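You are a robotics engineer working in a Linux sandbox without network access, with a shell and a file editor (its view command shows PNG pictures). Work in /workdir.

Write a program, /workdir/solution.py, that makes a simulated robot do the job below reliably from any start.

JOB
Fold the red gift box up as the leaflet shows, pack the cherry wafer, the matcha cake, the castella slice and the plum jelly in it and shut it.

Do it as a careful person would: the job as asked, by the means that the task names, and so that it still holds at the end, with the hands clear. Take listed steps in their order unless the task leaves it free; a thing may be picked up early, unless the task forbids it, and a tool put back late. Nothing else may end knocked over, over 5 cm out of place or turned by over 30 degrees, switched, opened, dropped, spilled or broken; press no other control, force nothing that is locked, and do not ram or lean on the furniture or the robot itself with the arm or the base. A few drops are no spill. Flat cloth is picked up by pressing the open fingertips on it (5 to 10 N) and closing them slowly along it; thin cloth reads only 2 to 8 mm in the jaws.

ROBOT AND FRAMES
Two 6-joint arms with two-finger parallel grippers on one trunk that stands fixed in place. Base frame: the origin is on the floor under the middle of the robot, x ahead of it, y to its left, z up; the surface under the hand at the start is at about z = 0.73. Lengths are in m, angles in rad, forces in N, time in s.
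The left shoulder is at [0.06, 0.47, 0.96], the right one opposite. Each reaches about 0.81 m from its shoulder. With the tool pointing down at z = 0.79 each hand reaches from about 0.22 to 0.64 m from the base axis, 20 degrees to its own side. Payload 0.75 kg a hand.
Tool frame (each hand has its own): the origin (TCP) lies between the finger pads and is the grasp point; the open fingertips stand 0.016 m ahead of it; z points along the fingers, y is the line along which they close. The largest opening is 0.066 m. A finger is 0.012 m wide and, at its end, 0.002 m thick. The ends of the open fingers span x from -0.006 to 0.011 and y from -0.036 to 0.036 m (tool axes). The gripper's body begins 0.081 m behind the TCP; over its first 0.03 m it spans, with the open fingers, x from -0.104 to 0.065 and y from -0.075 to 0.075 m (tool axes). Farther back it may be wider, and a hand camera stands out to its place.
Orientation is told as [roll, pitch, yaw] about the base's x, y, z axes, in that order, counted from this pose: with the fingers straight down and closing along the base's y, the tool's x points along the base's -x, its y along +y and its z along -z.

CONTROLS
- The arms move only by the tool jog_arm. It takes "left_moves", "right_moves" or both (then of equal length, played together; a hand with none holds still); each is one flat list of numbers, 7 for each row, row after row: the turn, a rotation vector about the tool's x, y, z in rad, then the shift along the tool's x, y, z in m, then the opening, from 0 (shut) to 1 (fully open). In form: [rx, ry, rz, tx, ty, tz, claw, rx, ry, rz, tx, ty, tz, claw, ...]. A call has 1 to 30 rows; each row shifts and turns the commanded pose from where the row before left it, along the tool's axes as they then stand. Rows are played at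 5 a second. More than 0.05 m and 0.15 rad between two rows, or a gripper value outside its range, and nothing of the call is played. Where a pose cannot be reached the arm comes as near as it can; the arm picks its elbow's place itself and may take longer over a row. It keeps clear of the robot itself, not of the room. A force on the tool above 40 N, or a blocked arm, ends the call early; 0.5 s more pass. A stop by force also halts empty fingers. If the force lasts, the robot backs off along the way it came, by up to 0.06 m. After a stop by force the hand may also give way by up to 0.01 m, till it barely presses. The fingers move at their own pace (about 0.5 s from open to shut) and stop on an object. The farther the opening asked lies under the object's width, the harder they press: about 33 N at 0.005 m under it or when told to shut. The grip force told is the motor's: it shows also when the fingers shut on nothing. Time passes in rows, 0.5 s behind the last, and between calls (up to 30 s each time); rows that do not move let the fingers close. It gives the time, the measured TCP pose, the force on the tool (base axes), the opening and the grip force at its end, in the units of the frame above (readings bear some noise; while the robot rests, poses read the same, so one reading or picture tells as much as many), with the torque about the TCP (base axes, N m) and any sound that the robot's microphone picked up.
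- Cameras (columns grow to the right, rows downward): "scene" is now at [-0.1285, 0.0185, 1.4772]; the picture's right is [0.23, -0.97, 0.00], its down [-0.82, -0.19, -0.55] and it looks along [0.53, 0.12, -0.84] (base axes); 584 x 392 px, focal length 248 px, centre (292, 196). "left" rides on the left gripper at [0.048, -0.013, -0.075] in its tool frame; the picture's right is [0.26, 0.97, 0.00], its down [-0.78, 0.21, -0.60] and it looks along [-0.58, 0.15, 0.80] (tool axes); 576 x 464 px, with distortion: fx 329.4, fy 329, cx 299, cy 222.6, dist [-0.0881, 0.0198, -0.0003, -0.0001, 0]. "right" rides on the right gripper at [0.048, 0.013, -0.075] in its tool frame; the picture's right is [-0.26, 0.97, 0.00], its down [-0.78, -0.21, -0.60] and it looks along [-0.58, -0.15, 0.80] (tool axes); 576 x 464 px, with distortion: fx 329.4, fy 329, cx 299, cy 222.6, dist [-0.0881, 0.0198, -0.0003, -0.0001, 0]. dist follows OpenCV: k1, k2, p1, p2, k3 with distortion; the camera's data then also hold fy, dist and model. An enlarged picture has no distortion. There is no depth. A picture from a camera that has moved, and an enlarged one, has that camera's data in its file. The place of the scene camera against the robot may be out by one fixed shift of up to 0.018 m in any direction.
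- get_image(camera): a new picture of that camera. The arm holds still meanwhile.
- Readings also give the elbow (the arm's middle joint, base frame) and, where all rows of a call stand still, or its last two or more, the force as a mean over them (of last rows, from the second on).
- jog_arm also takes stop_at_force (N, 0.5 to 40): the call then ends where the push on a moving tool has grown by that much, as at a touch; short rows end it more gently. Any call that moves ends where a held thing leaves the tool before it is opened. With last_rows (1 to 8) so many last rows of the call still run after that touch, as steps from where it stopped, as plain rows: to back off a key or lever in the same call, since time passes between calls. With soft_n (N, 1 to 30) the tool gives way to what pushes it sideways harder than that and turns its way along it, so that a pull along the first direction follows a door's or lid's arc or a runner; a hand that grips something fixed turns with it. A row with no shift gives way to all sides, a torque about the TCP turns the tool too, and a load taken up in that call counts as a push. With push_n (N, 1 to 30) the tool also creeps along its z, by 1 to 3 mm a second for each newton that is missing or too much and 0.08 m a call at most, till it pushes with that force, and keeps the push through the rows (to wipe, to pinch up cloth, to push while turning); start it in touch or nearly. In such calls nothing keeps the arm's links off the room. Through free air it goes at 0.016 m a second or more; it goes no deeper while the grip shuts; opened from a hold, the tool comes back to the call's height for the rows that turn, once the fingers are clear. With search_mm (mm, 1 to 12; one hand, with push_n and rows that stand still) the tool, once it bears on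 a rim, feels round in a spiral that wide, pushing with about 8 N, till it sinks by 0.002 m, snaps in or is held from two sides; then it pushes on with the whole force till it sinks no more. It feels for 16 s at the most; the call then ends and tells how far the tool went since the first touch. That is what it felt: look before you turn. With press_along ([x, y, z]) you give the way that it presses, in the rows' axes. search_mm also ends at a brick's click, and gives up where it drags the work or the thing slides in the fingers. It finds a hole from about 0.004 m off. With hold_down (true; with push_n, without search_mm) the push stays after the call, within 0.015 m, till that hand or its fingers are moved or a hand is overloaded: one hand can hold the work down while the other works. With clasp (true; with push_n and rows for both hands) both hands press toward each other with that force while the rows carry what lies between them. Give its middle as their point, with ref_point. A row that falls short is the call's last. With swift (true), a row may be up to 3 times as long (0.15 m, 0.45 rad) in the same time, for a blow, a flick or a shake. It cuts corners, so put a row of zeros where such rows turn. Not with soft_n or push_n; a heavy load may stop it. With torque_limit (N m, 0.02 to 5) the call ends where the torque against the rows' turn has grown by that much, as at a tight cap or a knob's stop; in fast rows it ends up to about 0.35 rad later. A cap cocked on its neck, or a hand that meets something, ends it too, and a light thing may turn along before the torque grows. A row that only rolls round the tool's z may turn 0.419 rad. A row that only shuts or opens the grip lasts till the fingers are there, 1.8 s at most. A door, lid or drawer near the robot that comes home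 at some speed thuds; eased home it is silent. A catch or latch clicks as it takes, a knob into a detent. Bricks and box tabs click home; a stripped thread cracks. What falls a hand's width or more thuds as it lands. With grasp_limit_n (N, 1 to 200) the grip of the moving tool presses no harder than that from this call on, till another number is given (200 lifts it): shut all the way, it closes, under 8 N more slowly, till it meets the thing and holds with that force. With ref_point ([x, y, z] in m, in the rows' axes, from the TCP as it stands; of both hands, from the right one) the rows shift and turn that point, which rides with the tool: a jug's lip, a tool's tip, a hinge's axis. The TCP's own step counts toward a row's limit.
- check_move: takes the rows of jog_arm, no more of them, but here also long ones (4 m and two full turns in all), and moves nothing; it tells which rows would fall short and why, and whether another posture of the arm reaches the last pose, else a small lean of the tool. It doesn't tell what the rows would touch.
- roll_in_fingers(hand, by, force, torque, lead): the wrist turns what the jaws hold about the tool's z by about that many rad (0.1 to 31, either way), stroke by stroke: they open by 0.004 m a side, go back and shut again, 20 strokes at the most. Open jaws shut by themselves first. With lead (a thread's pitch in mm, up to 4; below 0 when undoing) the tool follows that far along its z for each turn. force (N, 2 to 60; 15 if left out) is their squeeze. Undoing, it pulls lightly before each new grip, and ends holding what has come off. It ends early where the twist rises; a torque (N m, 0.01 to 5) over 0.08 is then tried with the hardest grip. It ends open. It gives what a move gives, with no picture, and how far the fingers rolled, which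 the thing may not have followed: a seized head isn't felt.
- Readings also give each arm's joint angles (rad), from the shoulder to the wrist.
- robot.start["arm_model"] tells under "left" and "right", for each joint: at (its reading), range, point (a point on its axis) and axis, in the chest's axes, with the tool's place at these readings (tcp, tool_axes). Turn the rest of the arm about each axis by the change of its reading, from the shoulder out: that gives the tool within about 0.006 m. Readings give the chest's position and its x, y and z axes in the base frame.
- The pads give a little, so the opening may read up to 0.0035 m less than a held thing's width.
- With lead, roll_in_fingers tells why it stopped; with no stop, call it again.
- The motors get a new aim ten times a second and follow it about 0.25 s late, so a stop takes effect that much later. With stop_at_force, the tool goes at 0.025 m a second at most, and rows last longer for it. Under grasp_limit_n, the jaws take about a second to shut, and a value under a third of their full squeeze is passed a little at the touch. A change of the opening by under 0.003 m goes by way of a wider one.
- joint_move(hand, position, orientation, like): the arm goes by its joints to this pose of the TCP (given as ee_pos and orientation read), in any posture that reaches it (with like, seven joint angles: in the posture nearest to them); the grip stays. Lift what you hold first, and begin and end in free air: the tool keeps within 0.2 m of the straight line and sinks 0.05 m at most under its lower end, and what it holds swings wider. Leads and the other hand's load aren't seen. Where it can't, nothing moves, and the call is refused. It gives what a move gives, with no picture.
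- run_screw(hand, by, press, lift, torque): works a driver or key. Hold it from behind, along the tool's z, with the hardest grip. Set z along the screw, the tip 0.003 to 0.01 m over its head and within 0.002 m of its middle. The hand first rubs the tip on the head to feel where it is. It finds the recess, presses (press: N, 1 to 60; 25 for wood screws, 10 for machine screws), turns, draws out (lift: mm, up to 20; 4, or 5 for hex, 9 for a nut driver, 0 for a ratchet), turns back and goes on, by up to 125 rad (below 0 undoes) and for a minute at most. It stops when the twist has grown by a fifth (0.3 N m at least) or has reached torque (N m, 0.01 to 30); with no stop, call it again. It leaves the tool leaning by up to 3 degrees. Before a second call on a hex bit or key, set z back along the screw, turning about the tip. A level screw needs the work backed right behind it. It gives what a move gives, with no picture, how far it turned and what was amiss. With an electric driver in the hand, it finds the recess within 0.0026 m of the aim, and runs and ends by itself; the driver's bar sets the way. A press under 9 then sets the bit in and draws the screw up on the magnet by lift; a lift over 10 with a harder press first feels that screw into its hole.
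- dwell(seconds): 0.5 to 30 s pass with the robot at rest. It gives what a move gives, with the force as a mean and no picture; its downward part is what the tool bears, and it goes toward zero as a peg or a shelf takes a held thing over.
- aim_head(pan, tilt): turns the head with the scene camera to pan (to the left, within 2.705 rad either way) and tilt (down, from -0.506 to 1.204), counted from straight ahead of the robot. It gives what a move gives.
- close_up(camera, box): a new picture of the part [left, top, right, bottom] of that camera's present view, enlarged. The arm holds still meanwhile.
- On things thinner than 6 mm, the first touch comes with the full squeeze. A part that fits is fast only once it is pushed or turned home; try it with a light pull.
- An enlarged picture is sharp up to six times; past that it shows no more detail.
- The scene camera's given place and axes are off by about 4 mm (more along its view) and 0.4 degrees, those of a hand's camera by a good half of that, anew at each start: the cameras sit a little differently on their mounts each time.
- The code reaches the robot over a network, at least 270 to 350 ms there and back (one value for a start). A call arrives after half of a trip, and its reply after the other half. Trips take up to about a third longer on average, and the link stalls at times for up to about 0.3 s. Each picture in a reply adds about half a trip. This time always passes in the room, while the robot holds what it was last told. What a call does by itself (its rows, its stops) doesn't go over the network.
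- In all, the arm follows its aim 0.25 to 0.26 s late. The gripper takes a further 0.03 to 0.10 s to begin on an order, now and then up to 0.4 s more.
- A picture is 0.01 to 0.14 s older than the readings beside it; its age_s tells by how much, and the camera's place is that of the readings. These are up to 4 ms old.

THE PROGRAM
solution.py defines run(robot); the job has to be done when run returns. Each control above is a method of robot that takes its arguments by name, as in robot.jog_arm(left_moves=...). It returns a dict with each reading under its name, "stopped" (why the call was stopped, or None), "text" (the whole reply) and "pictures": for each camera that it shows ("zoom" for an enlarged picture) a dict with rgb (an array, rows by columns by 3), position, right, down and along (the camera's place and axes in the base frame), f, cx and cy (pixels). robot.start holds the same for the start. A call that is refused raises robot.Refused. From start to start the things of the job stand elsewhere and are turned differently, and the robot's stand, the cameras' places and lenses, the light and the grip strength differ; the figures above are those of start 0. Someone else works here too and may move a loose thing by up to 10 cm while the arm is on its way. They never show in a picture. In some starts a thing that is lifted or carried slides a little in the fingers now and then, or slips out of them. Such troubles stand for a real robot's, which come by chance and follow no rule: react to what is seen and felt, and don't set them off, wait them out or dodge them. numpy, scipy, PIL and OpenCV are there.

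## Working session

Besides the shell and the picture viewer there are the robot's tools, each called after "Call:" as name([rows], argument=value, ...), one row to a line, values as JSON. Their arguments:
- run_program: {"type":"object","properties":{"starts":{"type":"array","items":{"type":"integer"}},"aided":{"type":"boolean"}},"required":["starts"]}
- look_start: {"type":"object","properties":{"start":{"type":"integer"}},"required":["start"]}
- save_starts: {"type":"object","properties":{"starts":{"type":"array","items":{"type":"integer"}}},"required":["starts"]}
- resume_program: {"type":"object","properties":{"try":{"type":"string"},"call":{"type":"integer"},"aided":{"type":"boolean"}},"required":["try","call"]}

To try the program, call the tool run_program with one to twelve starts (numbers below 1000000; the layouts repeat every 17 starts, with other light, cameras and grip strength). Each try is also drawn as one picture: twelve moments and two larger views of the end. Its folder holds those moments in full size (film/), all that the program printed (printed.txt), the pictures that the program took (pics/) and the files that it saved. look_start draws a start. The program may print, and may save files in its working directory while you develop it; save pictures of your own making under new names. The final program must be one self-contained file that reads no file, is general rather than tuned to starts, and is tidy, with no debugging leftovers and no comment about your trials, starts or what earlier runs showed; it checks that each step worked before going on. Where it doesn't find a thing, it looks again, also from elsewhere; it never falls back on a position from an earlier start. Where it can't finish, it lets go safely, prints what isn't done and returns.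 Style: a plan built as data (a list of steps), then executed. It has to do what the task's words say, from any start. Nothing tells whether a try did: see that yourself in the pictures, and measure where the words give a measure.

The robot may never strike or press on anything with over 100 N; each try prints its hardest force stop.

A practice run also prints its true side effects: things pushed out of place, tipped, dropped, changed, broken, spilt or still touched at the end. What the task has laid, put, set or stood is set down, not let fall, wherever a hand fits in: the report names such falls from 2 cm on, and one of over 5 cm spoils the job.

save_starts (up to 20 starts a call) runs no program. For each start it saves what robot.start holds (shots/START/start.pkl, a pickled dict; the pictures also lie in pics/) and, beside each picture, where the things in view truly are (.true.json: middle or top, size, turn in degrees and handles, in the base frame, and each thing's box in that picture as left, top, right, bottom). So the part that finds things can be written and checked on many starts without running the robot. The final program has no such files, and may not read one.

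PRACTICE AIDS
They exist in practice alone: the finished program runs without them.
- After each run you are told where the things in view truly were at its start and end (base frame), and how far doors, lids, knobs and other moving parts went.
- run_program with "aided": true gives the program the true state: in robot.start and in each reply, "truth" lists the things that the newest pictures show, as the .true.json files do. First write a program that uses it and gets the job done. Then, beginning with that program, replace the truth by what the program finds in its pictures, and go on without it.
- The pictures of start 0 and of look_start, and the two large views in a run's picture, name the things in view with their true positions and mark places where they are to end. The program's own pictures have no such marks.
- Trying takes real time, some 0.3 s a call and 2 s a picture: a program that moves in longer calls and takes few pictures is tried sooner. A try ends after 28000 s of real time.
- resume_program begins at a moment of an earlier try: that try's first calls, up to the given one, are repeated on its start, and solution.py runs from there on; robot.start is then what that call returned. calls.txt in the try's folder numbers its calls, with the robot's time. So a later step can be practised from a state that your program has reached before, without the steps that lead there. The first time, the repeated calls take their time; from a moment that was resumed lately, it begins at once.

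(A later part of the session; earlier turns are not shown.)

```bash
cd /workdir; cat src/e_robot.py src/f_box.py src/g_ways.py src/h_plan.py
```

```text
from d_calibrate import *  # DEV
# ------------------------------------------------------ looking and moving

HEAD = dict(pan=0.0, tilt=0.93)


class Bench:
    """The robot at its table: calibrated hands and cameras."""

    def __init__(self, robot):
        self.robot = robot
        self.hands = Hands(robot)
        self.scene_error = np.zeros(6)
        self.scene = None
        for name in HANDS:
            self.hands[name].read_camera(*View(robot.start["pictures"][name]).told)

    def picture(self, camera):
        reply = self.robot.get_image(camera=camera)
        view = View(reply["pictures"][camera])
        if camera == "scene":
            view.place, view.rot = nudged(view.told, self.scene_error)
            self.scene = view
        else:
            arm = self.hands[camera]
            arm.read_camera(*view.told)
            view.place, view.rot = hand_camera(arm, arm.q, view.told)
            view.hidden = finger_mask(view, arm)
        return view

    def close_up(self, points, margin=8):
        """An enlarged scene picture that shows these points."""
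        pixels = self.scene.project(points)
        low, high = pixels.min(0) - margin, pixels.max(0) + margin
        size = self.scene.size * np.clip(((high - low) / self.scene.size).max(), 1 / 6, 1)
        corner = np.clip((low + high - size) / 2, 0, self.scene.size - size)
        reply = self.robot.close_up(camera="scene", box=[int(a) for a in (*corner, *(corner + size))])
        view = View(reply["pictures"]["zoom"])
        view.place, view.rot = nudged(view.told, self.scene_error)
        return view

    def rest_way(self, name):
        arm = self.hands[name]
        p = vec(0.30, 0.43 * arm.side, 0.96)
        return Way(p, DOWNWARD, JAW, speed=0.24)

    def park(self, names=HANDS):
        paths = {}
        for name in names:
            way = self.hands[name].way
            lifted = way.but(p=vec(*way.p[:2], max(way.p[2], 0.88)), force=np.zeros(3), speed=0.2)
            paths[name] = [lifted, self.rest_way(name)]
        self.hands.move(paths)

    def find_blank(self):
        """Place of the flat blank, and the enlarged picture that showed it."""
        place = rough_blank(self.picture("scene"))
        if place is None:
            return None, None
        view = self.close_up(laid(place, BLANK))
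        place, _, agree, _ = fit_blank(view, lambda x: ((view.place, view.rot), x), place, vec(0.05, 0.05, 0.2),
                                       (20, 12, 8, 5))
        return place, view

    def look_round(self, name, place):
        """Pictures of the blank from one hand in many postures; its errors are fitted as they come."""
        arm, shots = self.hands[name], []
        middle = laid(place, vec(0, 0.06))
        for out, sideways, roll, dx, dy in LOOKS:
            aim = middle + vec(dx, arm.side * dy, 0)
            rot = leaning(arm, aim, out, sideways, roll)
            p = aim - rot @ vec(-0.055, 0, 0.12)
            way = Way(vec(p[0], p[1], max(p[2], 0.84)), rot, JAW, speed=0.2)
            while np.linalg.norm(way.p - 0.21 * rot[:, 2] - arm.shoulder) > 0.56:
                way = way.but(0.02 * unit((arm.shoulder - way.p) * (1, 1, 0)))
            self.hands.move({name: [way, way]})
            view = self.picture(name)
            shot = measure_pose(view, (view.place, view.rot), place, True)
            print(name, 'look', np.round(arm.q, 2), shot and round(shot['share'], 2))  # DEV
            if shot:
                shots.append(dict(shot, q=arm.q))
                arm.error = solve(lambda e: self.arm_residual(arm, shots, e, place), arm.error, 1e-5, 2)[0]
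        return shots

    @staticmethod
    def arm_residual(arm, shots, error, place):
        return np.concatenate([pose_residual(s, hand_camera(arm, s["q"], s["view"].told, error), place)
                               for s in shots] + [error / ERROR_SPREAD])

    def calibrate(self):
        """Fit the errors of both arms and all cameras, using the flat blank as the target; gives its place."""
        for name in HANDS:
            self.hands.jump(name, self.rest_way(name))
        self.robot.aim_head(**HEAD)
        place, view = self.find_blank()
        scene = measure_pose(view, (view.place, view.rot), place, False)
        shots = {}
        for name in HANDS:
            shots[name] = self.look_round(name, place)
            self.park([name])
        arms = [self.hands[name] for name in HANDS]
        fingers = [finger_residual(arm, shots[arm.name]) for arm in arms]

        def residual(x):
            parts = [pose_residual(scene, nudged(view.told, x[3:9]), x[:3]), x[3:9] / np.repeat((0.012, 0.006), 3)]
            for arm, finger, error in zip(arms, fingers, x[9:].reshape(2, -1)):
                gaps = finger(error)
                parts += [self.arm_residual(arm, shots[arm.name], error, x[:3]), gaps / (1 + gaps ** 2) ** 0.25]
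            return np.concatenate(parts)

        x = solve(residual, np.r_[place, self.scene_error, arms[0].error, arms[1].error], 1e-5, 5)[0]
        print('calib', np.round(x[:3], 4), 'scene', np.round(x[3:9] * 1e3, 1), 'chi', np.sum(residual(x) ** 2), len(residual(x)), 'share', scene['share'])  # DEV
        print(np.round(x[9:].reshape(2, -1) * 1e3, 1), [np.round(f(e) * 2, 1) for f, e in zip(fingers, x[9:].reshape(2, -1))])  # DEV
        self.scene_error = x[3:9]
        for arm, error in zip(arms, x[9:].reshape(2, -1)):
            arm.error = error
            arm.way = Way(*arm.tip(), arm.way.gap)
        return x[:3]
from e_robot import *  # DEV
# ----------------------------------------------------------------- the box

def both(half):
    """A symmetric outline from its half with positive u."""
    return half + [(-u, v) for u, v in half[::-1]]


# Each panel of the flat blank: its parent, a point of its crease, the way out from there, and its outline (mm).
PANELS = {
    "floor": (None, (0, 0), (0, 0), both([(91.6, -81.7), (91.6, 81.6)])),
    "front wall": ("floor", (0, -81.7), (0, -1), both([(92.5, -81.7), (93.4, -130)])),
    "wall top": ("front wall", (0, -130), (0, -1), both([(89.3, -130), (88.9, -136.5)])),
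    "inner wall": ("wall top", (0, -136.5), (0, -1), both([(88.9, -136.5), (86.3, -183.2)])),
    "back wall": ("floor", (0, 81.6), (0, 1), both([(91.7, 81.6), (91.7, 129.4)])),
    "lid": ("back wall", (0, 129.4), (0, 1), both([(87.9, 129.4), (87.9, 282.6)])),
    "flap": ("lid", (0, 282.6), (0, 1), both([(82.4, 282.6), (70.8, 323.3)])),
}
for _side, _s in (("near", -1), ("far", 1)):
    for _name, _parent, _point, _out, _outline in (
            ("side", "floor", (91.6, 0), (1, 0), [(91.6, -79), (139.9, -79), (139.9, 79), (91.6, 79)]),
            ("front ear", _side + " side", (91.6, -78.2), (0, -1),
             [(95.2, -78.2), (95.2, -138.6), (128.1, -138.6), (138, -118.5), (138, -78.2)]),
            ("back ear", _side + " side", (91.6, 78.2), (0, 1),
             [(95.1, 78.2), (95.1, 134.1), (127.9, 134.1), (138, 113.9), (138, 78.2)]),
            ("wing", "lid", (87, 220), (1, 0),
             [(87, 276.7), (127.3, 261.1), (127.3, 180.3), (118.7, 163.3), (108.6, 148.7), (99.6, 140.4),
              (87, 136.7)])):
        PANELS[_side + " " + _name] = (_parent, (_s * _point[0], _point[1]), (_s * _out[0], _out[1]),
                                       [(_s * u, v) for u, v in _outline])


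class Box:
    """The box as it lies: the floor's place and the angle of each crease (degrees).

    The lid lies to the robot's left (side 1) or right (side -1). Places are told as if it lay to the left, and u runs
    away from the robot, so that both cases read the same."""

    def __init__(self, side, place, angles=None):
        self.side, self.place = side, np.array(place, float)
        self.angles = dict.fromkeys(PANELS, 0.0) if angles is None else dict(angles)
        self.front_hand, self.lid_hand = HANDS[::-side]
        self.basis = turn(UP * place[2]) * vec(1, side, 1)[:, None]
        self.origin = vec(place[0], side * place[1], TABLE)

    def at(self, place):
        return Box(self.side, place, self.angles)

    def bent(self, changes):
        return Box(self.side, self.place, {**self.angles, **changes})

    def point(self, u, v, z=0.0):
        return self.origin + self.basis @ vec(u, v, z) * MM

    def tipped(self, way, v, angle):
        """A waypoint after turning about the line across the box at v; over 0 degrees the box's front end rises."""
        return way.turned(self.point(0, v), np.cross(self.basis[:, 2], self.basis[:, 1]) * np.radians(angle))

    def frame(self, name):
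        """Rotation and shift that take a panel's flat points (m, from the card's middle plane) to the base frame."""
        parent, point, out, _ = PANELS[name]
        if parent is None:
            return self.basis, self.origin + UP * CARD / 2
        rot, shift = self.frame(parent)
        pivot, step = vec(*point, 0) * MM, turn(vec(out[1], -out[0], 0) * np.radians(self.angles[name]))
        return rot @ step, shift + rot @ (pivot - step @ pivot)

    def pinch(self, name, at, heading, facing=1):
        """Shut jaws on a panel: their ends at a point of the flat blank, pointing along a heading in it."""
        rot, shift = self.frame(name)
        z, x = rot @ unit((*heading, 0)), facing * rot @ unit((heading[1], -heading[0], 0))
        return Way(rot @ vec(*at, 0) * MM + shift, np.stack([x, np.cross(z, x), z], 1), speed=0.08)

    def rim(self):
        """Points along the edges of all panels."""
        outlines = [self.outline(name) for name in PANELS]
        return np.concatenate([o + s * (np.roll(o, 1, 0) - o) for o in outlines for s in (0, 1 / 3, 2 / 3)])

    def outline(self, name, face=0.0):
        rot, shift = self.frame(name)
        flat = np.array(PANELS[name][3]) * MM
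        return np.c_[flat, np.full(len(flat), face * CARD / 2)] @ rot.T + shift
from f_box import *  # DEV
# ------------------------------------------------- the ways of the fingers

WIDTH = {"side": 48.3, "wing": 40.3, "flap": 40.7, "wall": 46.7}     # mm, from a panel's crease to its free edge
SPAN = 183.2                                                        # mm between the sides' creases
DEPTH = 18                                                          # mm of a panel that the jaws take
PINCH = 135                                                         # degrees to which the shut jaws can bend a panel
SCOOP = 48                                                          # degrees at which the jaws take a lying panel


class Crease:
    """A crease that lies on the table, as one hand works on it.

    Places are in mm: inward from the crease, along it from the spot worked at, and up from the table."""

    def __init__(self, box, name, hand, spot=0.0, along=1, lean=30):
        _, point, out, _ = PANELS[name]
        run = np.abs(vec(out[1], out[0], 0))
        self.name, self.hand, self.lean = name, hand, lean
        self.origin = box.point(*(vec(*point, 0) + spot * run))
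        self.basis = box.basis @ np.stack([-vec(*out, 0), along * run, UP], 1)
        self.width = WIDTH[name.split()[-1]]
        self.stem = 54.8 if name == "front wall" else 0.0        # the panels between the crease and the last one

    def axes(self, x, z):
        x, z = self.basis @ x, self.basis @ z
        return np.stack([x, np.cross(z, x), z], 1)

    def upright(self, angle):
        """Tool axes in the plane of the panel when it stands at this angle."""
        out, along = vec(-cosd(angle), 0, sind(angle)), vec(0, 1, 0)
        return self.axes(-along * cosd(self.lean) - out * sind(self.lean),
                         along * sind(self.lean) - out * cosd(self.lean))

    def way(self, inward, up, rot, gap=0.0, finger=0, along=0.0, push=0.0, down=0.0, speed=0.06, x=TIP[0]):
        """A waypoint for the end of the outer finger (-1), the inner one (1) or their middle (0); gap in mm."""
        sense = finger * np.sign(rot[:, 1] @ self.basis[:, 0])
        return Way(self.origin + self.basis @ vec(inward, along, up) * MM, rot, gap * MM,
                   self.basis @ vec(push, 0, -down), speed, vec(x, sense * gap * MM / 2, TIP[2]))

    def heave(self, top, push=5.0):
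        """The outer fingertip presses on a flat side's edge and so swings the blank up about the other side's crease."""
        def way(out, up, angle=0.0, push=0.0, down=0.0, speed=0.03):
            x, radius = unit((0.12, -1, -0.05)), SPAN + self.width + out       # the corner that leads is the lower one
            rot = self.axes(x, unit(np.cross(x, vec(-cosd(10 - angle / 2), 0, -sind(10 - angle / 2)))))
            return self.way(SPAN - radius * cosd(angle), up + radius * sind(angle), rot, 66, -1,
                            push=push * cosd(angle), down=down + push * sind(angle), speed=speed, x=8.5 * MM)

        return [way(6, 40, speed=0.2), way(6, 8, speed=0.1), way(6, 0), way(6, 0, down=3), way(0, 0, push=push, down=3),
                way(0, 0, push=push, down=1.5), way(0, 0, push=push), way(0, 1, 3, push, -1)] + [
                    way(0, 1, a, push, -1, 0.06) for a in np.linspace(10, top, 5)]

    def slip_under(self):
        """The open jaws come down before the edge of a panel that is held off the table, and pass round it."""
        edge, rot = -self.stem - self.width, self.upright(SCOOP)
        return [self.way(edge - 22, 70, rot, 66, -1, speed=0.2), self.way(edge - 22, 5, rot, 66, -1, speed=0.1),
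                self.way(edge + 10, 5, rot, 66, -1)]

    def scoop(self):
        """With the outer finger under its edge, the jaws shut on a panel and so bend it up."""
        edge, rot = -self.stem - self.width, self.upright(SCOOP)
        return [self.way(edge + 10, 5, rot, 66, -1, speed=0.03), self.way(edge + 10, 6, rot, 16, -1),
                self.holding(25, 0).but(rot=rot, speed=0.02), self.holding(SCOOP, 20).but(speed=0.03)]

    def holding(self, angle, stem=None, gap=0.0):
        """The jaws on the last panel, which stands at this angle; the panels before it at the angle `stem`."""
        stem, r = angle if stem is None else stem, self.width - DEPTH
        return self.way(-self.stem * cosd(stem) - r * cosd(angle), 1.5 + self.stem * sind(stem) + r * sind(angle),
                        self.upright(angle), gap, speed=0.08)

    def bend(self, start, end):
        return [self.holding(a) for a in np.linspace(start, end, int(abs(end - start) / 12) + 2)]

    def flatten(self, top):
        """The jaws open and come upright while the outer finger presses the panel further down."""
        r = self.width - DEPTH

        def way(s):
            a = PINCH + (top - PINCH) * min(1.0, 1.3 * s)
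            tool = PINCH + (100 - PINCH) * s
            return self.way(-r * cosd(a) - 1.5 * sind(a), 1.5 + r * sind(a) - 1.5 * cosd(a), self.upright(tool),
                            8 + 22 * sind(a - tool), -1, down=5, speed=0.03)

        return [way(s) for s in np.linspace(0, 1, 7)]

    def roll(self):
        """The inner finger rolls the inner wall over and down while the outer one backs the front wall."""
        def way(angle, r, lean, gap):
            return self.way(1 + r * sind(angle), 53 + r * cosd(angle), self.upright(90 - lean), gap, 1, speed=0.04)

        rot = self.upright(45)
        return [self.way(-85, 100, rot, speed=0.2), self.way(-75, 62, rot, speed=0.1), self.way(-45, 70, rot),
                self.way(-20, 82, rot), way(10, 35, 45, 0), way(35, 35, 40, 20), way(60, 36, 30, 44),
                way(80, 36, 22, 48), way(100, 36, 16, 45), way(120, 35, 10, 38), way(140, 34, 3, 30),
                way(155, 33, 0, 22), self.way(3.2, 22, self.upright(90), speed=0.03)]


def ear_ways(box, name, facing, start, end):
    """The jaws, from above on an ear, turn it from one angle to another."""
    _, (u, v), _, _ = PANELS[name]
    return [box.bent({name: a}).pinch(name, (np.sign(u) * 121, v + np.sign(v) * 42), (-u, 0), facing)
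            for a in np.linspace(start, end, int(abs(end - start) / 15) + 2)]


def pressing(box, u, v, lean, heading):
    """Fingertips on the card, leaning towards a heading (degrees from the box's u axis)."""
    towards = box.basis @ vec(cosd(heading), sind(heading), 0)
    return [Way(box.point(u, v, 5), axes(towards * sind(lean) - UP * cosd(lean), np.cross(UP, towards)), 0.03,
                speed=0.03)]
from g_ways import *  # DEV
# --------------------------------------------------- choosing how and where

# The gripper as balls: middles in tool axes and radii (mm).
BALLS = np.array([(-2, 0, -10, 14), (-5, 0, -35, 24), (-5, 0, -65, 30), (0, -55, -96, 23), (0, 0, -96, 30),
                  (0, 55, -96, 23), (55, 0, -72, 24), (-76, 0, -115, 33), (0, 0, -140, 40), (0, 0, -200, 35)]) * MM
FOREARM = 0.045
SLAB = (0.178, 0.845)       # the robot's own top plate ends at this x and lies under this z
# Places that the box may be slid to: x, y and yaw.
PLACES = np.array(list(product(np.arange(0.34, 0.49, 0.02), np.arange(-0.16, 0.11, 0.02),
                               np.radians(np.arange(-35, 21, 5)))))


def balls(tcp, rot):
    """Middles of the balls that make up the gripper."""
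    return tcp[..., None, :] + BALLS[:, :3] @ np.swapaxes(rot, -1, -2)


def body(arm, tcp, rot):
    """Middles and radii of the balls that make up a gripper and its forearm along a path."""
    hand = balls(tcp, rot)
    wrist, elbow = hand[:, -1:], arm.elbow(arm.postures(tcp, rot)[0][0])[:, None]
    middles = np.concatenate([hand, wrist + vec(0.15, 0.3, 0.5, 0.75)[:, None] * (elbow - wrist)], 1)
    return middles.reshape(-1, 3), np.tile(np.r_[BALLS[:, 3], [FOREARM] * 4], len(tcp))


def crowding(first, second):
    """How near two bodies come (over 1 is doubtful)."""
    return excess((cdist(first[0], second[0]) - first[1][:, None] - second[1]).min(), 0.035, 0.015)


class Move:
    """A hand's part in a step: build(box, *option) gives its path for each of some options."""

    def __init__(self, hand, build, *choices):
        self.hand, self.build, self.options = hand, build, list(product(*choices))
        self.option = self.options[0]

    def path(self, box):
        return self.build(box, *self.option)


class Planner(Bench):
    """Picks, for the moves of a step, their options and the box's place so that the arms work at ease."""

    def strain(self, name, tcp, rot):
        """How ill paths of tool poses suit an arm, the robot's own body and the table (over 1 is doubtful)."""
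        middles = balls(tcp, rot)
        slab = (np.maximum(middles[..., 0] - SLAB[0], middles[..., 2] - SLAB[1]) - BALLS[:, 3]).min((-1, -2))
        table = (middles[..., 2] - TABLE - BALLS[:, 3])[..., 3:].min((-1, -2))
        things = self.room.gap(middles, BALLS[:, 3]).min((-1, -2))
        return (self.hands[name].postures(tcp, rot)[1].min(0) + excess(slab, 0.015, 0.002)
                + excess(table, 0.015, 0.004) + excess(things, 0.012, 0.002))

    def shifted(self, places):
        """Rotations and shifts that take the box from where it lies to each of some places."""
        side = self.box.side
        spins = turns(UP, side * (places[:, 2] - self.box.place[2]))
        return spins, places * (1, side, 0) + TABLE * UP - spins @ self.box.origin

    def cramp(self, places):
        """How ill the box fits on the table at each of some places (over 1 is doubtful)."""
        spins, shifts = self.shifted(places)
        points = self.box.rim() @ np.swapaxes(spins, 1, 2) + shifts[:, None]
        lid = spins @ self.box.point(0, 200) + shifts
        return (excess(self.room.gap(points).min(1), 0.02, 0.008) + excess(points[..., 0].min(1), 0.2, 0.19)
                + excess(np.minimum(places[:, 0], lid[:, 0] + 0.02) - self.room.front, 0.08, 0.06))

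    def weigh(self, moves, places, extra):
        """The least cost of some moves, with the place of the box and the options that give it."""
        spins, shifts = self.shifted(places)
        paths = [[(tcp @ np.swapaxes(spins, 1, 2) + shifts[:, None], spins[:, None] @ rot)
                  for tcp, rot in (poses(move.build(self.box, *option)) for option in move.options)] for move in moves]
        picks = np.array(list(product(*(range(len(own)) for own in paths))))
        total = extra + sum(np.array([self.strain(move.hand, *path) for path in own])[pick]
                            for move, own, pick in zip(moves, paths, picks.T))
        best = (np.inf, None, None)
        for pick, place in zip(*np.unravel_index(np.argsort(total, None)[:1500], total.shape)):
            cost = total[pick, place]
            if cost >= best[0]:
                break
            if len(moves) > 1:
                cost += crowding(*(body(self.hands[move.hand], own[k][0][place], own[k][1][place])
                                   for move, own, k in zip(moves[:2], paths, picks[pick])))
            if cost < best[0]:
                best = (cost, places[place], [move.options[k] for move, k in zip(moves, picks[pick])])
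        return best

    def choose(self, moves):
        """Give some moves their best options for the box where it lies; gives their cost."""
        cost, _, options = self.weigh(moves, self.box.place[None], 0.0)
        for move, option in zip(moves, options):
            move.option = option
        return cost

    def best_place(self, teams):
        """A place for the box that suits one of some teams of moves better than the present one, if there is any."""
        here = min(map(self.choose, teams))
        fit = self.cramp(PLACES)
        places, fit = PLACES[fit < 1.5], fit[fit < 1.5]
        if here < 0.7 or not len(places):
            return None
        away = places - self.box.place
        fit += np.linalg.norm(away * (2, 2, 0.4), axis=1)
        fit += np.maximum(self.cramp(places - away / 2) - self.cramp(self.box.place[None]) - 1, 0)
        cost, place, _ = min((self.weigh(team, places, fit) for team in teams), key=lambda best: best[0])
        print('  place', round(here, 1), '->', round(cost, 1), np.round(place * (1, 1, 57.3), 3))  # DEV
        return place if cost < here - 0.5 else None
```

```bash
cd /workdir; cat src/i_work.py src/j_steps.py
```

```text
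from h_plan import *  # DEV
# ---------------------------------------------------------------- handling

CLEAR = 0.86                # fingertips this high pass over the box and the trays
LEANS = (-30, -15, 0, 15, 30)
BOTH = (1, -1)
DRAG = 9.0                  # N with which the fingertips press on the blank to slide it


class Handler(Planner):
    """Holding, pinching and sliding the box."""

    def approach(self, name, path):
        """Swing a hand to above the start of a path."""
        self.leave(name)
        first = path[0]
        self.hands.swing(name, [first.but(p=vec(*first.p[:2], max(first.p[2], CLEAR - 0.03)), force=np.zeros(3)),
                                *path])

    def leave(self, name):
        """Take a hand up and out of the work."""
        way = self.hands[name].way
        if way.p[2] < CLEAR - 0.035:
            free = way.but(force=np.zeros(3), speed=0.1)
            back = free.but(0.03 * unit(UP - way.rot[:, 2]))
            self.hands.move({name: [free, back, back.but(p=vec(*back.p[:2], CLEAR - 0.03), speed=0.2)]})

    def rest(self, *names):
        for name in names:
            if np.linalg.norm(self.hands[name].way.p - self.rest_way(name).p) > 0.02:
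                self.leave(name)
                self.hands.swing(name, [self.rest_way(name)])

    def holder(self, name, us, vs):
        """The move that holds the card down at one of some points."""
        headings = (-60, -30, 0) if name == self.box.lid_hand else (0, 30, 60)
        return Move(name, pressing, us, vs, (8, 22, 36), headings)

    def press(self, move, force):
        way = move.path(self.box)[0]
        if np.linalg.norm(way.p - self.hands[move.hand].way.p) < 0.01:
            return
        self.approach(move.hand, [way])
        self.hands.move({move.hand: [way.but(0.01 * UP, speed=0.2), way, way.but(force=-force * UP)]})

    def holds(self, name, thickness=CARD):
        """Whether the jaws lie flat on card of this thickness; if they sit askew they take a new grip."""
        arm = self.hands[name]
        for _ in range(2):
            if arm.width < thickness + 0.7 * MM:
                break
            shut = arm.way.but(p=arm.way.p + arm.way.rot @ (TIP - arm.way.at), at=TIP)
            self.hands.move({name: [shut.but(gap=thickness + 0.014)] * 3 + [shut] * 2})
        return thickness - 2 * MM < arm.width < thickness + 0.7 * MM

    def seize(self, move, thickness=CARD):
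        """Pinch the panel at the start of a move's path."""
        path = move.path(self.box)
        grip = path[0]
        wide = grip.but(gap=0.04)
        before = wide.but(-0.035 * grip.rot[:, 2], speed=0.2)
        self.approach(move.hand, [before, *path])
        self.hands.move({move.hand: [before, wide, grip, grip]})
        if not self.holds(move.hand, thickness):
            raise Trouble("the %s hand did not get hold of the card" % move.hand)

    def let_go(self, name):
        way = self.hands[name].way
        self.hands.move({name: [way.but(gap=0.035)] * 2})
        self.leave(name)

    def slide(self, place):
        """Slide the box to a place by one of its standing sides."""
        def build(box, wall, spot, along, lean, hand):
            return [Crease(box.at(box.place + s * (place - box.place)), wall, hand, spot, along, lean)
                    .holding(box.angles[wall]) for s in np.linspace(0, 1, 6)]

        walls = [wall for wall in ("near side", "far side") if self.box.angles[wall] > 35]
        moves = [Move(name, build, walls, (-40, 0, 40), BOTH, LEANS, [name]) for name in HANDS]
        move = min(moves, key=lambda move: self.choose([move]))
        print('  slide', move.option, round(self.choose([move]), 1))  # DEV
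        self.seize(move)
        path = move.path(self.box)
        self.hands.move({move.hand: path + path[-1:]})
        self.box = self.box.at(place)
        self.let_go(move.hand)
        self.rest(move.hand)

    def drag(self, place):
        """Slide the flat blank to a place with both hands pressing on it."""
        start = self.box.place

        def build(box, u, v, lean, heading):
            return [pressing(box.at(start + s * (place - start)), u, v, lean, heading)[0].but(speed=0.06)
                    for s in np.linspace(0, 1, 5)]

        moves = [self.holder(self.box.front_hand, (-50, 0, 50), (-150, -100)),
                 self.holder(self.box.lid_hand, (-50, 0, 50), (150, 220))]
        for move in moves:
            move.build = build
        print('  drag', self.choose(moves), [m.option for m in moves])  # DEV
        for move in moves:
            self.press(move, DRAG)
        paths = {move.hand: move.path(self.box) for move in moves}
        self.hands.move({name: [way.but(force=DRAG * (0.35 * unit(path[-1].p - path[0].p + 1e-9) - UP)) for way in path]
                         + [path[-1].but(force=-DRAG * UP)] for name, path in paths.items()})
        self.box = self.box.at(place)
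        self.st('dragged', *HANDS)  # DEV
        self.rest(*HANDS)

    def stage(self, *teams):
        """Bring the box to where one of some teams of moves has it easy; gives that team, with its options chosen."""
        for _ in range(2):
            place = self.best_place(teams)
            if place is None:
                break
            self.rest(*HANDS)
            (self.slide if self.box.angles["near side"] > 35 else self.drag)(place)
            self.locate()
        team = min(teams, key=self.choose)
        print('  staged', round(self.choose(team), 1), [m.option for m in team])  # DEV
        return team
from i_work import *  # DEV
# ----------------------------------------------------------------- folding

SPRING = 0.585              # a crease comes back to this share of the farthest that it was bent
HOLD = 5.0                  # seconds for which a crease is held bent


class Folder(Handler):
    """The steps that fold the box."""

    def wait(self, seconds):
        self.hands.take(self.robot.dwell(seconds=seconds))

    def tipper(self, name, pivot, angle):
        """The move that pinches a standing side and tips the box about a line across it."""
        def build(box, wall, spot, along, lean):
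            grip = Crease(box, wall, name, spot, along, lean).holding(box.angles[wall])
            return [grip, box.tipped(grip, pivot, angle)]

        walls = [wall for wall in ("near side", "far side") if self.box.angles[wall] > 35]
        return Move(name, build, walls, (50 * np.sign(angle),), BOTH, LEANS)

    def lifter(self, name, panel, spots, top):
        """The move that takes a panel whose edge is held off the table and bends it up."""
        def build(box, *option):
            crease = Crease(box, panel, name, *option)
            return crease.slip_under() + crease.scoop() + crease.bend(SCOOP, top)

        return Move(name, build, spots, BOTH, (-40, -20, 0, 20, 40))

    def scoop_up(self, panel, tipper, lifter):
        """One hand tips the box, the other takes the panel that this lifts off the table."""
        self.seize(tipper)
        crease = Crease(self.box, panel, lifter.hand, *lifter.option)
        level, tipped = tipper.path(self.box)
        self.approach(lifter.hand, lifter.path(self.box))
        self.hands.move({tipper.hand: tipped})
        self.st('tipped', tipper.hand)  # DEV
        self.hands.move({lifter.hand: crease.slip_under()})
        self.hands.move({tipper.hand: level})
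        self.hands.move({lifter.hand: crease.scoop()})
        self.st('scoop', lifter.hand)  # DEV
        if not self.holds(lifter.hand):
            raise Trouble("the %s hand did not get under the %s" % (lifter.hand, panel))
        return crease

    def heave(self):
        """One hand holds the near side down while the other swings the blank up, so that the side keeps a bend."""
        front, lid, top = self.box.front_hand, self.box.lid_hand, 45

        def build(box, *option):
            return Crease(box, "far side", front, *option).heave(top)

        lifter = self.lifter(lid, "near side", (-40, 0, 40), 70)
        teams = [(Move(front, build, [spot], BOTH), Move(lid, pressing, [-116], [spot + 15], (8, 22), (-90, -120)),
                  lifter) for spot in (-50, -25, 0)]
        swing, hold, _ = self.stage(*teams)
        path = swing.path(self.box)
        self.press(hold, 15)
        self.approach(front, path)
        still = self.hands[lid].way
        self.hands.move({front: path, lid: [still] * 4 + [still.but(force=still.force - path[6].force / 2)]})
        self.wait(HOLD)
        self.st('heaved', front)  # DEV
        free = path[8].but(force=np.zeros(3))
        self.hands.move({front: path[:7:-1] + [free, free.but(0.015 * self.box.basis[:, 0])],
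                         lid: [self.hands[lid].way] * 5 + [still]})
        self.st('down', front)  # DEV
        self.hands.move({lid: still.but(0.015 * UP, force=np.zeros(3), speed=0.02)})
        self.rest(front)
        self.box.angles["near side"] = 17.0

    def stand_up(self, crease, top):
        """Bend a pinched panel to this angle and let it go where it will rest."""
        self.hands.move({crease.hand: crease.bend(SCOOP, top)})
        self.wait(1.0)
        self.hands.move({crease.hand: crease.bend(top, SPRING * top)})
        self.let_go(crease.hand)
        self.box.angles[crease.name] = SPRING * top
        self.st('free', crease.hand)  # DEV

    def crease_hard(self, panel, top, spots):
        """Pinch a standing panel, bend it over to this angle, hold it there, and let it come back."""
        def build(box, hand, *option):
            crease = Crease(box, panel, hand, *option)
            return crease.bend(box.angles[panel], PINCH) + crease.flatten(top)

        move, = self.stage(*([Move(hand, build, [hand], spots, BOTH, LEANS)] for hand in HANDS))
        self.rest(OTHER[move.hand])
        self.seize(move)
        crease = Crease(self.box, panel, *move.option)
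        self.hands.move({move.hand: crease.bend(self.box.angles[panel], PINCH)})
        self.st('pinch', move.hand)  # DEV
        for w in crease.flatten(top):  # DEV
            self.hands.move({move.hand: w})  # DEV
            print('   ', np.round(crease.basis.T @ (self.hands[move.hand].tip(w.at)[0] - w.p) * 1e3, 1), self.tr())  # DEV
        self.wait(HOLD)
        self.st('over', move.hand)  # DEV
        self.hands.move({move.hand: crease.flatten(top)[::-1] + crease.bend(PINCH, SPRING * top)})
        self.let_go(move.hand)
        self.box.angles[panel] = SPRING * top
        self.st('free', move.hand)  # DEV

    def fold_near_side(self):
        lifter, hold = self.stage((self.lifter(self.box.lid_hand, "near side", (0, 40), 70),
                                   self.holder(self.box.front_hand, (60, 116), (-10, 20))))
        crease = Crease(self.box, "near side", lifter.hand, *lifter.option)
        self.press(hold, 10)
        self.approach(lifter.hand, lifter.path(self.box))
        self.hands.move({lifter.hand: crease.slip_under() + crease.scoop()})
        self.st('scoop', lifter.hand)  # DEV
        if not self.holds(lifter.hand):
            raise Trouble("the %s hand did not get under the near side" % lifter.hand)
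        self.rest(hold.hand)
        self.stand_up(crease, 110)

    def fold_far_side(self):
        tipper = self.tipper(self.box.lid_hand, 134, 7)
        lifter = self.lifter(self.box.front_hand, "far side", (-55, -30), 90)
        self.stage((tipper, lifter))
        crease = self.scoop_up("far side", tipper, lifter)
        self.let_go(tipper.hand)
        self.rest(tipper.hand)
        self.stand_up(crease, 110)

    def fold_ear(self, panel):
        front = "front" in panel
        hand, other = (self.box.front_hand, self.box.lid_hand)[::1 if front else -1]
        side, top = PANELS[panel][0], 147

        def build(box, facing, stand):
            return ear_ways(box.bent({side: stand}), panel, facing, 0, top)

        fold = Move(hand, build, BOTH, (86,))
        hold = self.holder(other, (0,), (170 if front else -160,))
        self.stage((fold, hold))
        self.press(hold, 10)
        self.seize(fold)
        path = fold.path(self.box)
        self.hands.move({hand: path})
        self.wait(HOLD)
        self.st('fold', hand)  # DEV
        self.hands.move({hand: [way for way in path[int(SPRING * len(path)):][::-1]]})
        self.let_go(hand)
        self.box.angles[panel] = SPRING * top
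        self.st('free', hand)  # DEV

    def raise_front(self):
        tipper = self.tipper(self.box.lid_hand, 82, 5)
        lifter = self.lifter(self.box.front_hand, "front wall", (-40, 0, 40), 92)
        self.stage((tipper, lifter))
        crease = self.scoop_up("front wall", tipper, lifter)
        self.hands.move({lifter.hand: crease.bend(SCOOP, 92)})
        self.wait(HOLD)
        self.st('front', lifter.hand)  # DEV
        self.locate()  # DEV
        self.hands.move({lifter.hand: crease.bend(92, 60)})
        self.let_go(lifter.hand)
        self.let_go(tipper.hand)
        self.box.angles["front wall"] = SPRING * 90
```

```bash
cd /workdir; cat src/c_vision.py src/d_calibrate.py; cat /tmp/pl.py /tmp/t3.py; cat pr.sh dev.py
```

```text
from b_arm import *  # DEV
# ----------------------------------------------------------------- cameras

class View:
    """A picture with its camera."""

    def __init__(self, picture):
        self.rgb = np.asarray(picture["rgb"])
        self.place = np.array(picture["position"], float)
        self.rot = Rotation.from_matrix(np.stack([picture[k] for k in ("right", "down", "along")], 1)).as_matrix()
        self.focal = vec(picture["f"], picture.get("fy", picture["f"]))
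        self.centre = vec(picture["cx"], picture["cy"])
        self.dist = np.array(picture.get("dist", np.zeros(5)), float)
        self.told = (self.place, self.rot)
        self.size = vec(self.rgb.shape[1], self.rgb.shape[0])
        self.hidden = np.zeros(self.rgb.shape[:2], bool)
        rgb = cv2.GaussianBlur(self.rgb.astype(np.float32), (0, 0), 0.7)
        self.red = rgb[..., 0] - rgb[..., 1:].max(2)
        self.smooth = rgb

    def project(self, points, pose=None):
        place, rot = pose or (self.place, self.rot)
        local = (np.asarray(points) - place) @ rot
        flat = local[..., :2] / np.maximum(local[..., 2:], 1e-3)
        r2 = np.minimum((flat ** 2).sum(-1, keepdims=True), 3.0)
        return self.centre + self.focal * flat * (1 + self.dist[0] * r2 + self.dist[1] * r2 ** 2)

    def rays(self, pixels):
        bent = (np.asarray(pixels, float) - self.centre) / self.focal
        flat = bent
        for _ in range(8):
            r2 = (flat ** 2).sum(-1, keepdims=True)
            flat = bent / (1 + self.dist[0] * r2 + self.dist[1] * r2 ** 2)
        return np.concatenate([flat, np.ones_like(flat[..., :1])], -1) @ self.rot.T

    def on_level(self, pixels, z):
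        rays = self.rays(pixels)
        return self.place + rays * (z - self.place[2]) / rays[..., 2:]

    def sample(self, image, pixels, outside=np.nan):
        return map_coordinates(image, [pixels[..., 1] - 0.5, pixels[..., 0] - 0.5], order=1, cval=outside)

    def shows(self, pixels):
        inside = ((pixels > 2) & (pixels < self.size - 2)).all(-1)
        at = np.clip(pixels, 0, self.size - 1).astype(int)
        return inside & ~self.hidden[at[..., 1], at[..., 0]]

    def card(self):
        """Mask of what has the card's red."""
        r, g, b = np.moveaxis(self.smooth, 2, 0)
        return (self.red > 0.27 * r) & (r > 45) & (g - b < 0.3 * (r - b))


def nudged(pose, change):
    return pose[0] + change[:3], turn(change[3:]) @ pose[1]


def find_edges(view, pixels, normals, reach):
    """Along each outward normal, where red ends: the pixel, and whether there is such an edge."""
    steps = np.arange(-reach - 2, reach + 2.1, 0.5)
    profile = view.sample(view.red, pixels[:, None] + steps[:, None] * normals[:, None])
    drop, steps = np.nan_to_num(profile[:, :-4] - profile[:, 4:]), steps[2:-2]
    best, each = np.argmax(drop * (1 - 0.3 * np.abs(steps) / reach), 1), np.arange(len(pixels))
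    near = np.clip(best[:, None] + np.arange(-3, 4), 0, len(steps) - 1)
    weight = np.maximum(drop[each[:, None], near], 0) ** 2 + 1e-9
    found = pixels + normals * ((weight * steps[near]).sum(1) / weight.sum(1))[:, None]
    return found, (drop[each, best] > 22) & view.shows(found)


# --------------------------------------------------------------- the blank

# Half of the flat blank's outline and one of its slots, in mm: u across, v from the floor's middle to the lid.
OUTLINE = np.array([
    (70.8, 323.3), (82.4, 283.7), (87.9, 283.8), (88, 276.7), (127.3, 261.1), (127.3, 180.3), (118.7, 163.3),
    (108.6, 148.7), (99.6, 140.4), (93.4, 137.4), (87.9, 136.7), (87.9, 130.8), (91.7, 130.8), (91.7, 81),
    (95.1, 79), (95.1, 134.1), (127.9, 134.1), (138, 113.9), (138, 79), (139.9, 79), (139.9, -79), (138, -79),
    (138, -118.5), (128.1, -138.6), (95.2, -138.6), (95.2, -79), (92.5, -81), (93.4, -130), (89.3, -130),
    (86.3, -183.2), (68, -183.2), (66, -186.3), (34, -186.3), (32, -183.2)]) * MM
SLOT = np.array([(32.1, -72.9), (68.9, -72.9), (68.9, -77.5), (32.1, -77.5)]) * MM
BLANK = np.vstack([OUTLINE, OUTLINE[::-1] * (-1, 1)])


def along_edges(rings, pitch=5 * MM):
    """Points along closed polygons, with the outward normal at each."""
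    points, normals = [], []
    for ring in rings:
        for a, b in zip(ring, np.roll(ring, -1, 0)):
            n = int(np.linalg.norm(b - a) / pitch + 0.1)
            d = unit(b - a)
            points += [a + (b - a) * (k + 0.5) / n for k in range(n)]
            normals += [(-d[1], d[0])] * n
    return np.array(points), np.array(normals)


RIM, RIM_OUT = along_edges([BLANK, SLOT[::-1], SLOT * (-1, 1)])


def laid(place, flat, z=TABLE + CARD):
    """Points of the flat blank lying at place = (x, y, yaw)."""
    c, s = np.cos(place[2]), np.sin(place[2])
    return np.stack([place[0] + c * flat[..., 0] - s * flat[..., 1],
                     place[1] + s * flat[..., 0] + c * flat[..., 1], z + 0 * flat[..., 0]], -1)


def match_blank(view, pose, place, reach):
    """Match the blank's rim to edges in the picture: the rim points, their pixels, normals, and the count in view."""
    pixels = view.project(laid(place, RIM), pose)
    tangent = view.project(laid(place, RIM + RIM_OUT[:, ::-1] * (MM, -MM)), pose) - pixels
    outward = view.project(laid(place, RIM + RIM_OUT * MM), pose) - pixels
    normals = tangent[:, ::-1] * (-1, 1) / (np.linalg.norm(tangent, axis=1, keepdims=True) + 1e-9)
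    normals *= np.sign((normals * outward).sum(1, keepdims=True))
    found, good = find_edges(view, pixels, normals, reach)
    rays = laid(place, RIM) - pose[0]
    ahead = rays @ pose[1][:, 2] > 0.6 * np.linalg.norm(rays, axis=1)
    good &= ahead
    return RIM[good], found[good], normals[good], (view.shows(pixels) & ahead).sum()


def fit_blank(view, model, x, spread, reaches):
    """Fit x, for which model(x) gives the camera's pose and the blank's place, to the blank's rim.

    Gives x, its information matrix, the number of rim points that agree, and their share of those in view."""
    first = np.array(x, float)
    for reach in reaches:
        rim, found, normals, seen = match_blank(view, *model(x), reach)
        if len(rim) < 12:
            return first, np.zeros((len(first),) * 2), 0, 0.0

        def gaps(x):
            pose, place = model(x)
            return ((view.project(laid(place, rim), pose) - found) * normals).sum(1)

        for _ in range(3):
            weight = 1 / np.hypot(max(0.4, reach / 5), gaps(x))
            x, info = solve(lambda x: np.r_[weight * gaps(x), (x - first) / spread], x, 1e-5, 1)
    agree = (np.abs(gaps(x)) < 1.0).sum()
    return x, info, agree, agree / max(seen, 1)


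def rough_blank(view):
    """Place of the flat blank, from the overlap of its shape with the red on the table."""
    cell = 4 * MM
    xs, ys = np.arange(0.05, 0.95, cell), np.arange(-0.65, 0.65, cell)
    grid = np.stack([*np.meshgrid(xs, ys), np.full((len(ys), len(xs)), TABLE + CARD)], -1)
    red = view.sample(view.card().astype(np.float32), view.project(grid), 0.0)
    half, best = 85, (0.0, None)
    red = cv2.copyMakeBorder(red, half, half, half, half, cv2.BORDER_CONSTANT)
    for yaw in np.radians(np.arange(0, 360, 3)):
        shape = np.zeros((2 * half + 1,) * 2, np.float32)
        cv2.fillPoly(shape, [np.round(laid((0, 0, yaw), BLANK)[:, :2] / cell + half).astype(np.int32)], 1.0)
        shape = (2 * shape - cv2.dilate(shape, np.ones((9, 9)))) / shape.sum()
        _, score, _, at = cv2.minMaxLoc(cv2.matchTemplate(red, shape, cv2.TM_CCORR))
        if score > best[0]:
            best = (score, vec(xs[at[0]], ys[at[1]], yaw))
    return best[1] if best[0] > 0.6 else None


# --------------------------------------------------------------- the table

class Room:
    """What is free on the table, from a scene picture and the outlines of the card that lies there."""

    CELL = 5 * MM
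    CORNER = vec(0.1, -0.75)
    LOW = 0.03                      # height of the trays with the sweets on them

    def __init__(self, view, outlines):
        xs, ys = (low + self.CELL * np.arange(n) for low, n in zip(self.CORNER, (160, 300)))
        x, y = np.meshgrid(xs, ys, indexing="ij")
        pixels = view.project(np.stack([x, y, np.full(x.shape, TABLE)], -1))
        rgb = np.stack([view.sample(view.smooth[..., k], pixels, 0.0) for k in range(3)], -1)
        card = np.zeros(x.shape, np.uint8)
        for outline in outlines:
            seen = view.on_level(view.project(outline), TABLE)[:, :2]
            cv2.fillPoly(card, [np.round((seen - self.CORNER) / self.CELL).astype(np.int32)[:, ::-1]], 1)
        card = cv2.dilate(card, np.ones((5, 5))) > 0
        around = (cv2.dilate(card.astype(np.uint8), np.ones((15, 15))) > 0) & ~card
        light = rgb.sum(-1)
        hue = (rgb[..., 1] - rgb[..., ::2].mean(-1)) / (light + 1)
        bare = np.abs(hue / np.median(hue[around]) - 1) < 0.5
        bare &= (light > 0.5 * np.median(light[around])) & (light < 1.35 * np.median(light[around]))
        rows = (bare | card)[:, np.abs(ys) < 0.25].mean(1) > 0.6
        self.front = xs[np.argmax(rows & np.roll(rows, -8))]
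        things = cv2.morphologyEx((~bare & ~card & (x > self.front + 0.01)).astype(np.uint8), cv2.MORPH_OPEN,
                                  np.ones((3, 3)))
        self.to_any, self.to_tall = (self.CELL * cv2.distanceTransform(1 - mask, cv2.DIST_L2, 5)
                                     for mask in (things, things * (x > 0.62)))

    def gap(self, points, radius=0.0):
        """How far balls at these points stay from the things on the table."""
        cells = np.clip((points[..., :2] - self.CORNER) / self.CELL + 0.5, 0, np.subtract(self.to_any.shape, 1))
        at = tuple(np.moveaxis(cells.astype(int), -1, 0))
        over = np.maximum(points[..., 2] - TABLE - self.LOW, 0)
        return np.minimum(np.hypot(self.to_any[at], over), self.to_tall[at]) - radius
from c_vision import *  # DEV
# ------------------------------------------------------------- calibration

# Outline of an open finger's end as the hand's camera sees it (tool axes, mm, the +y finger).
FINGER_EDGES = np.array([[(12.4, 42.6, -4), (8.5, 35.2, 16)],
                         [(8.5, 33.0, 16), (-1.2, 33.0, 16)],
                         [(-1.2, 33.0, 16), (-10.9, 36.0, -4)]]) * MM
ERROR_SPREAD = np.r_[[0.012] * 3, [0.04] * 3, [0.008] * 3, [0.002] * 3, [0.003] * 3, [0.006] * 2]
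# Views of the blank for calibration: lean away from the shoulder, lean sideways, roll (degrees), aim in x and y.
LOOKS = [(0, 0, 0, 0.0, 0.06), (0, -15, 65, -0.02, 0.10), (15, 30, 60, 0.02, 0.03), (20, 35, -30, 0.04, 0.06),
         (-10, 10, -80, -0.02, 0.12), (5, -30, -100, -0.04, 0.10), (15, -35, -20, -0.04, 0.02)]


def finger_mask(view, arm):
    """Where the open fingers hide a hand camera's picture."""
    hull = np.array([(10, 32, 18), (-4, 32, 18), (-26, 38, -60), (10, 37, 18), (30, 60, -48), (-26, 60, -60)]) * MM
    tcp, rot = arm.chain(arm.q)[:2]
    mask = np.zeros(view.rgb.shape[:2], np.uint8)
    for s in (1, -1):
        pixels = view.project(tcp + hull * (1, s, 1) @ rot.T, view.told)
        cv2.fillConvexPoly(mask, cv2.convexHull(np.clip(pixels, -3000, 3000).astype(np.int32)), 1)
    return cv2.dilate(mask, np.ones((17, 17))) > 0


def hand_camera(arm, q, told, error=None):
    """True pose of a hand's camera, from the pose told with its picture."""
    error = arm.error if error is None else error
    tcp, rot = arm.chain(q)[:2]
    true_tcp, true_rot = arm.true_tool(q, error)
    return (true_tcp + true_rot @ (rot.T @ (told[0] - tcp) + error[9:12]),
            true_rot @ turn(error[12:15]) @ rot.T @ told[1])


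def finger_residual(arm, shots):
    """A function of the arm's errors: how far the fingers' ends lie from where the pictures show them."""
    q, view = shots[0]["q"], shots[0]["view"]
    bright = np.percentile([s["view"].smooth.max(2) for s in shots], 75, axis=0)
    along = np.linspace(0.2, 0.8, 5)[:, None]
    ends = np.array([edge * (1, s, 1) for s in (1, -1) for edge in FINGER_EDGES])
    points = np.concatenate([a + along * (b - a) for a, b in ends])
    heading = np.repeat([unit(b - a) for a, b in ends], len(along), 0)

    def pixels(error, points=points):
        tcp, rot = arm.true_tool(q, error)
        return view.project(tcp + points @ rot.T, hand_camera(arm, q, view.told, error))

    first = pixels(np.zeros(17))
    normals = (pixels(np.zeros(17), points + MM * heading) - first)[:, ::-1] * (-1, 1)
    normals /= np.linalg.norm(normals, axis=1, keepdims=True)
    normals *= np.repeat((1, -1), len(points) // 2)[:, None]
    steps = np.arange(-20, 20.1, 0.5)
    profile = view.sample(bright, first[:, None] + steps[:, None] * normals[:, None], 0.0)
    rise = profile[:, 4:] - profile[:, :-4]
    good = rise.max(1) > 25
    found = first + normals * steps[2:-2][rise.argmax(1)][:, None]
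    return lambda error: ((pixels(error) - found) * normals).sum(1) * good / 3.0


def pose_residual(shot, pose, place):
    """How badly a camera's pose and the blank's place agree with what a picture showed, in spreads."""
    spin = turn(UP * (shot["place"][2] - place[2]))
    position = spin @ (pose[0] - vec(place[0], place[1], 0)) + vec(*shot["place"][:2], 0)
    return shot["weight"] @ np.r_[position - shot["pose"][0], turn_of(spin @ pose[1] @ shot["pose"][1].T)]


def measure_pose(view, pose, place, search):
    """Pose of a camera against the blank, with its weight; None if the picture doesn't tell."""
    tries = [np.zeros(6)]
    if search:
        tries += [np.r_[0, 0, 0, pose[1] @ vec(a, b, 0)] for a, b in 0.07 * vec((1, 0), (-1, 0), (0, 1), (0, -1))]
    best = None
    for x in tries:
        fit = fit_blank(view, lambda x: (nudged(pose, x), place), x, np.repeat((0.03, 0.12), 3),
                        (40, 28, 18, 10, 5, 3, 3) if search else (14, 8, 4, 3))
        if best is None or fit[2] > best[2]:
            best = fit
        if best[3] > 0.85:
            break
    x, info, agree, share = best
    if agree < 50 or share < 0.6:
        return None
    doubt = 2.0 * np.linalg.inv(info) + np.diag(np.repeat((0.4 * MM, 0.001), 3) ** 2)
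    return dict(view=view, pose=nudged(pose, x), place=place, share=share,
                weight=np.linalg.cholesky(np.linalg.inv(doubt)).T)


def leaning(arm, p, out, sideways=0.0, roll=0.0):
    """Tool axes at p: leaning away from the shoulder and towards the robot's front, then rolled (degrees)."""
    away = unit((p - arm.shoulder) * (1, 1, 0))
    across = np.cross(UP, away)
    z = unit(away * np.tan(np.radians(out)) + arm.side * across * np.tan(np.radians(sideways)) - UP)
    return axes(z, across) @ turn(UP * np.radians(-arm.side * roll))
import sys,time;sys.path.insert(0,'/workdir')
from exp import *
import dev
def offline(k):
    class R: start=pickle.load(open('/workdir/shots/%d/start.pkl'%k,'rb'))
    s=Dev.__new__(Dev);s.hands=Hands(R)
    v=View(R.start['pictures']['scene'])
    p=rough_blank(v);side=1 if np.cos(p[2])>0 else -1;s.box=Box(side,vec(p[0],side*p[1],side*wrap(p[2],np.pi)))
    s.room=Room(v,[s.box.outline(n) for n in PANELS])
    s.room.to_tall=np.maximum(s.room.to_tall,0.645-(0.1+0.005*np.arange(160))[:,None]).astype(np.float32)
    m=np.zeros((160,300),bool);m[:110,110:190]=True
    return s
import sys;sys.path.insert(0,'/tmp')
from pl import *
class Stop(Exception): pass
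def dry(k,f,angles={}):
    s=offline(k);s.box.angles.update(angles)
    def stage(*teams):
        t=time.time();print(k,np.round(s.box.place*(1,1,57.3),2),end='');p=s.best_place(teams)
        if p is not None: s.box=s.box.at(p)
        team=min(teams,key=s.choose);print('     ',round(s.choose(team),1),[m.option for m in team],round(time.time()-t,1));raise Stop
    s.stage=stage
    try: f(s)
    except Stop: pass
if __name__=='__main__':
  for k in range(17): dry(k,lambda s:s.heave())
#!/bin/bash
# print the newest run's output: pr.sh [first line] [last line]
d=$(ls -d /workdir/runs/* | tail -1); sed 's/np\.int64//g;s/np\.float64//g' $d/printed.txt | cut -c1-${3:-190} | sed -n "${1:-1},${2:-\$}p"
import json,numpy as np,cv2
from PIL import Image
def load(path):
    c=json.load(open(path.replace('.png','.json')))
    c={k:(np.array(v) if isinstance(v,list) else v) for k,v in c.items()}
    c['rgb']=np.array(Image.open(path).convert('RGB'))
    return c
def proj(c,X):
    d=np.asarray(X)-c['position']
    z=d@c['along'];x=d@c['right']/z;y=d@c['down']/z
    if 'dist' in c:
        k1,k2,p1,p2,k3=c['dist'];r2=x*x+y*y;s=1+k1*r2+k2*r2*r2+k3*r2**3
        x,y=x*s+2*p1*x*y+p2*(r2+2*x*x),y*s+p1*(r2+2*y*y)+2*p2*x*y
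    return np.stack([c['cx']+c['f']*x,c['cy']+c.get('fy',c['f'])*y],-1)
def rect(c,o,yaw,ur,vr,z,s=3):
    v=np.arange(vr[1],vr[0],-1/s)/1000;u=np.arange(ur[1],ur[0],-1/s)/1000
    V,U=np.meshgrid(v,u)
    X=np.stack([o[0]+U*np.cos(yaw)-V*np.sin(yaw),o[1]+U*np.sin(yaw)+V*np.cos(yaw),0*U+z],-1)
    p=(proj(c,X)-0.5).astype(np.float32)
    return cv2.remap(c['rgb'],p[...,0],p[...,1],cv2.INTER_CUBIC)
def sheet(paths,out,cols=3,scale=1.0):
    ims=[Image.open(p).convert('RGB') if isinstance(p,str) else Image.fromarray(p) for p in paths]
    ims=[i.resize((int(i.width*scale),int(i.height*scale)),Image.LANCZOS) for i in ims]
    w=max(i.width for i in ims);h=max(i.height for i in ims)
    cols=min(cols,len(ims))
    W=Image.new('RGB',(w*cols,h*((len(ims)+cols-1)//cols)))
    for j,i in enumerate(ims): W.paste(i,((j%cols)*w,(j//cols)*h))
    W.save(out)
if __name__=='__main__':
    import sys
    sheet(sys.argv[3:],'/workdir/pics/s.png',int(sys.argv[1]),float(sys.argv[2]))
```

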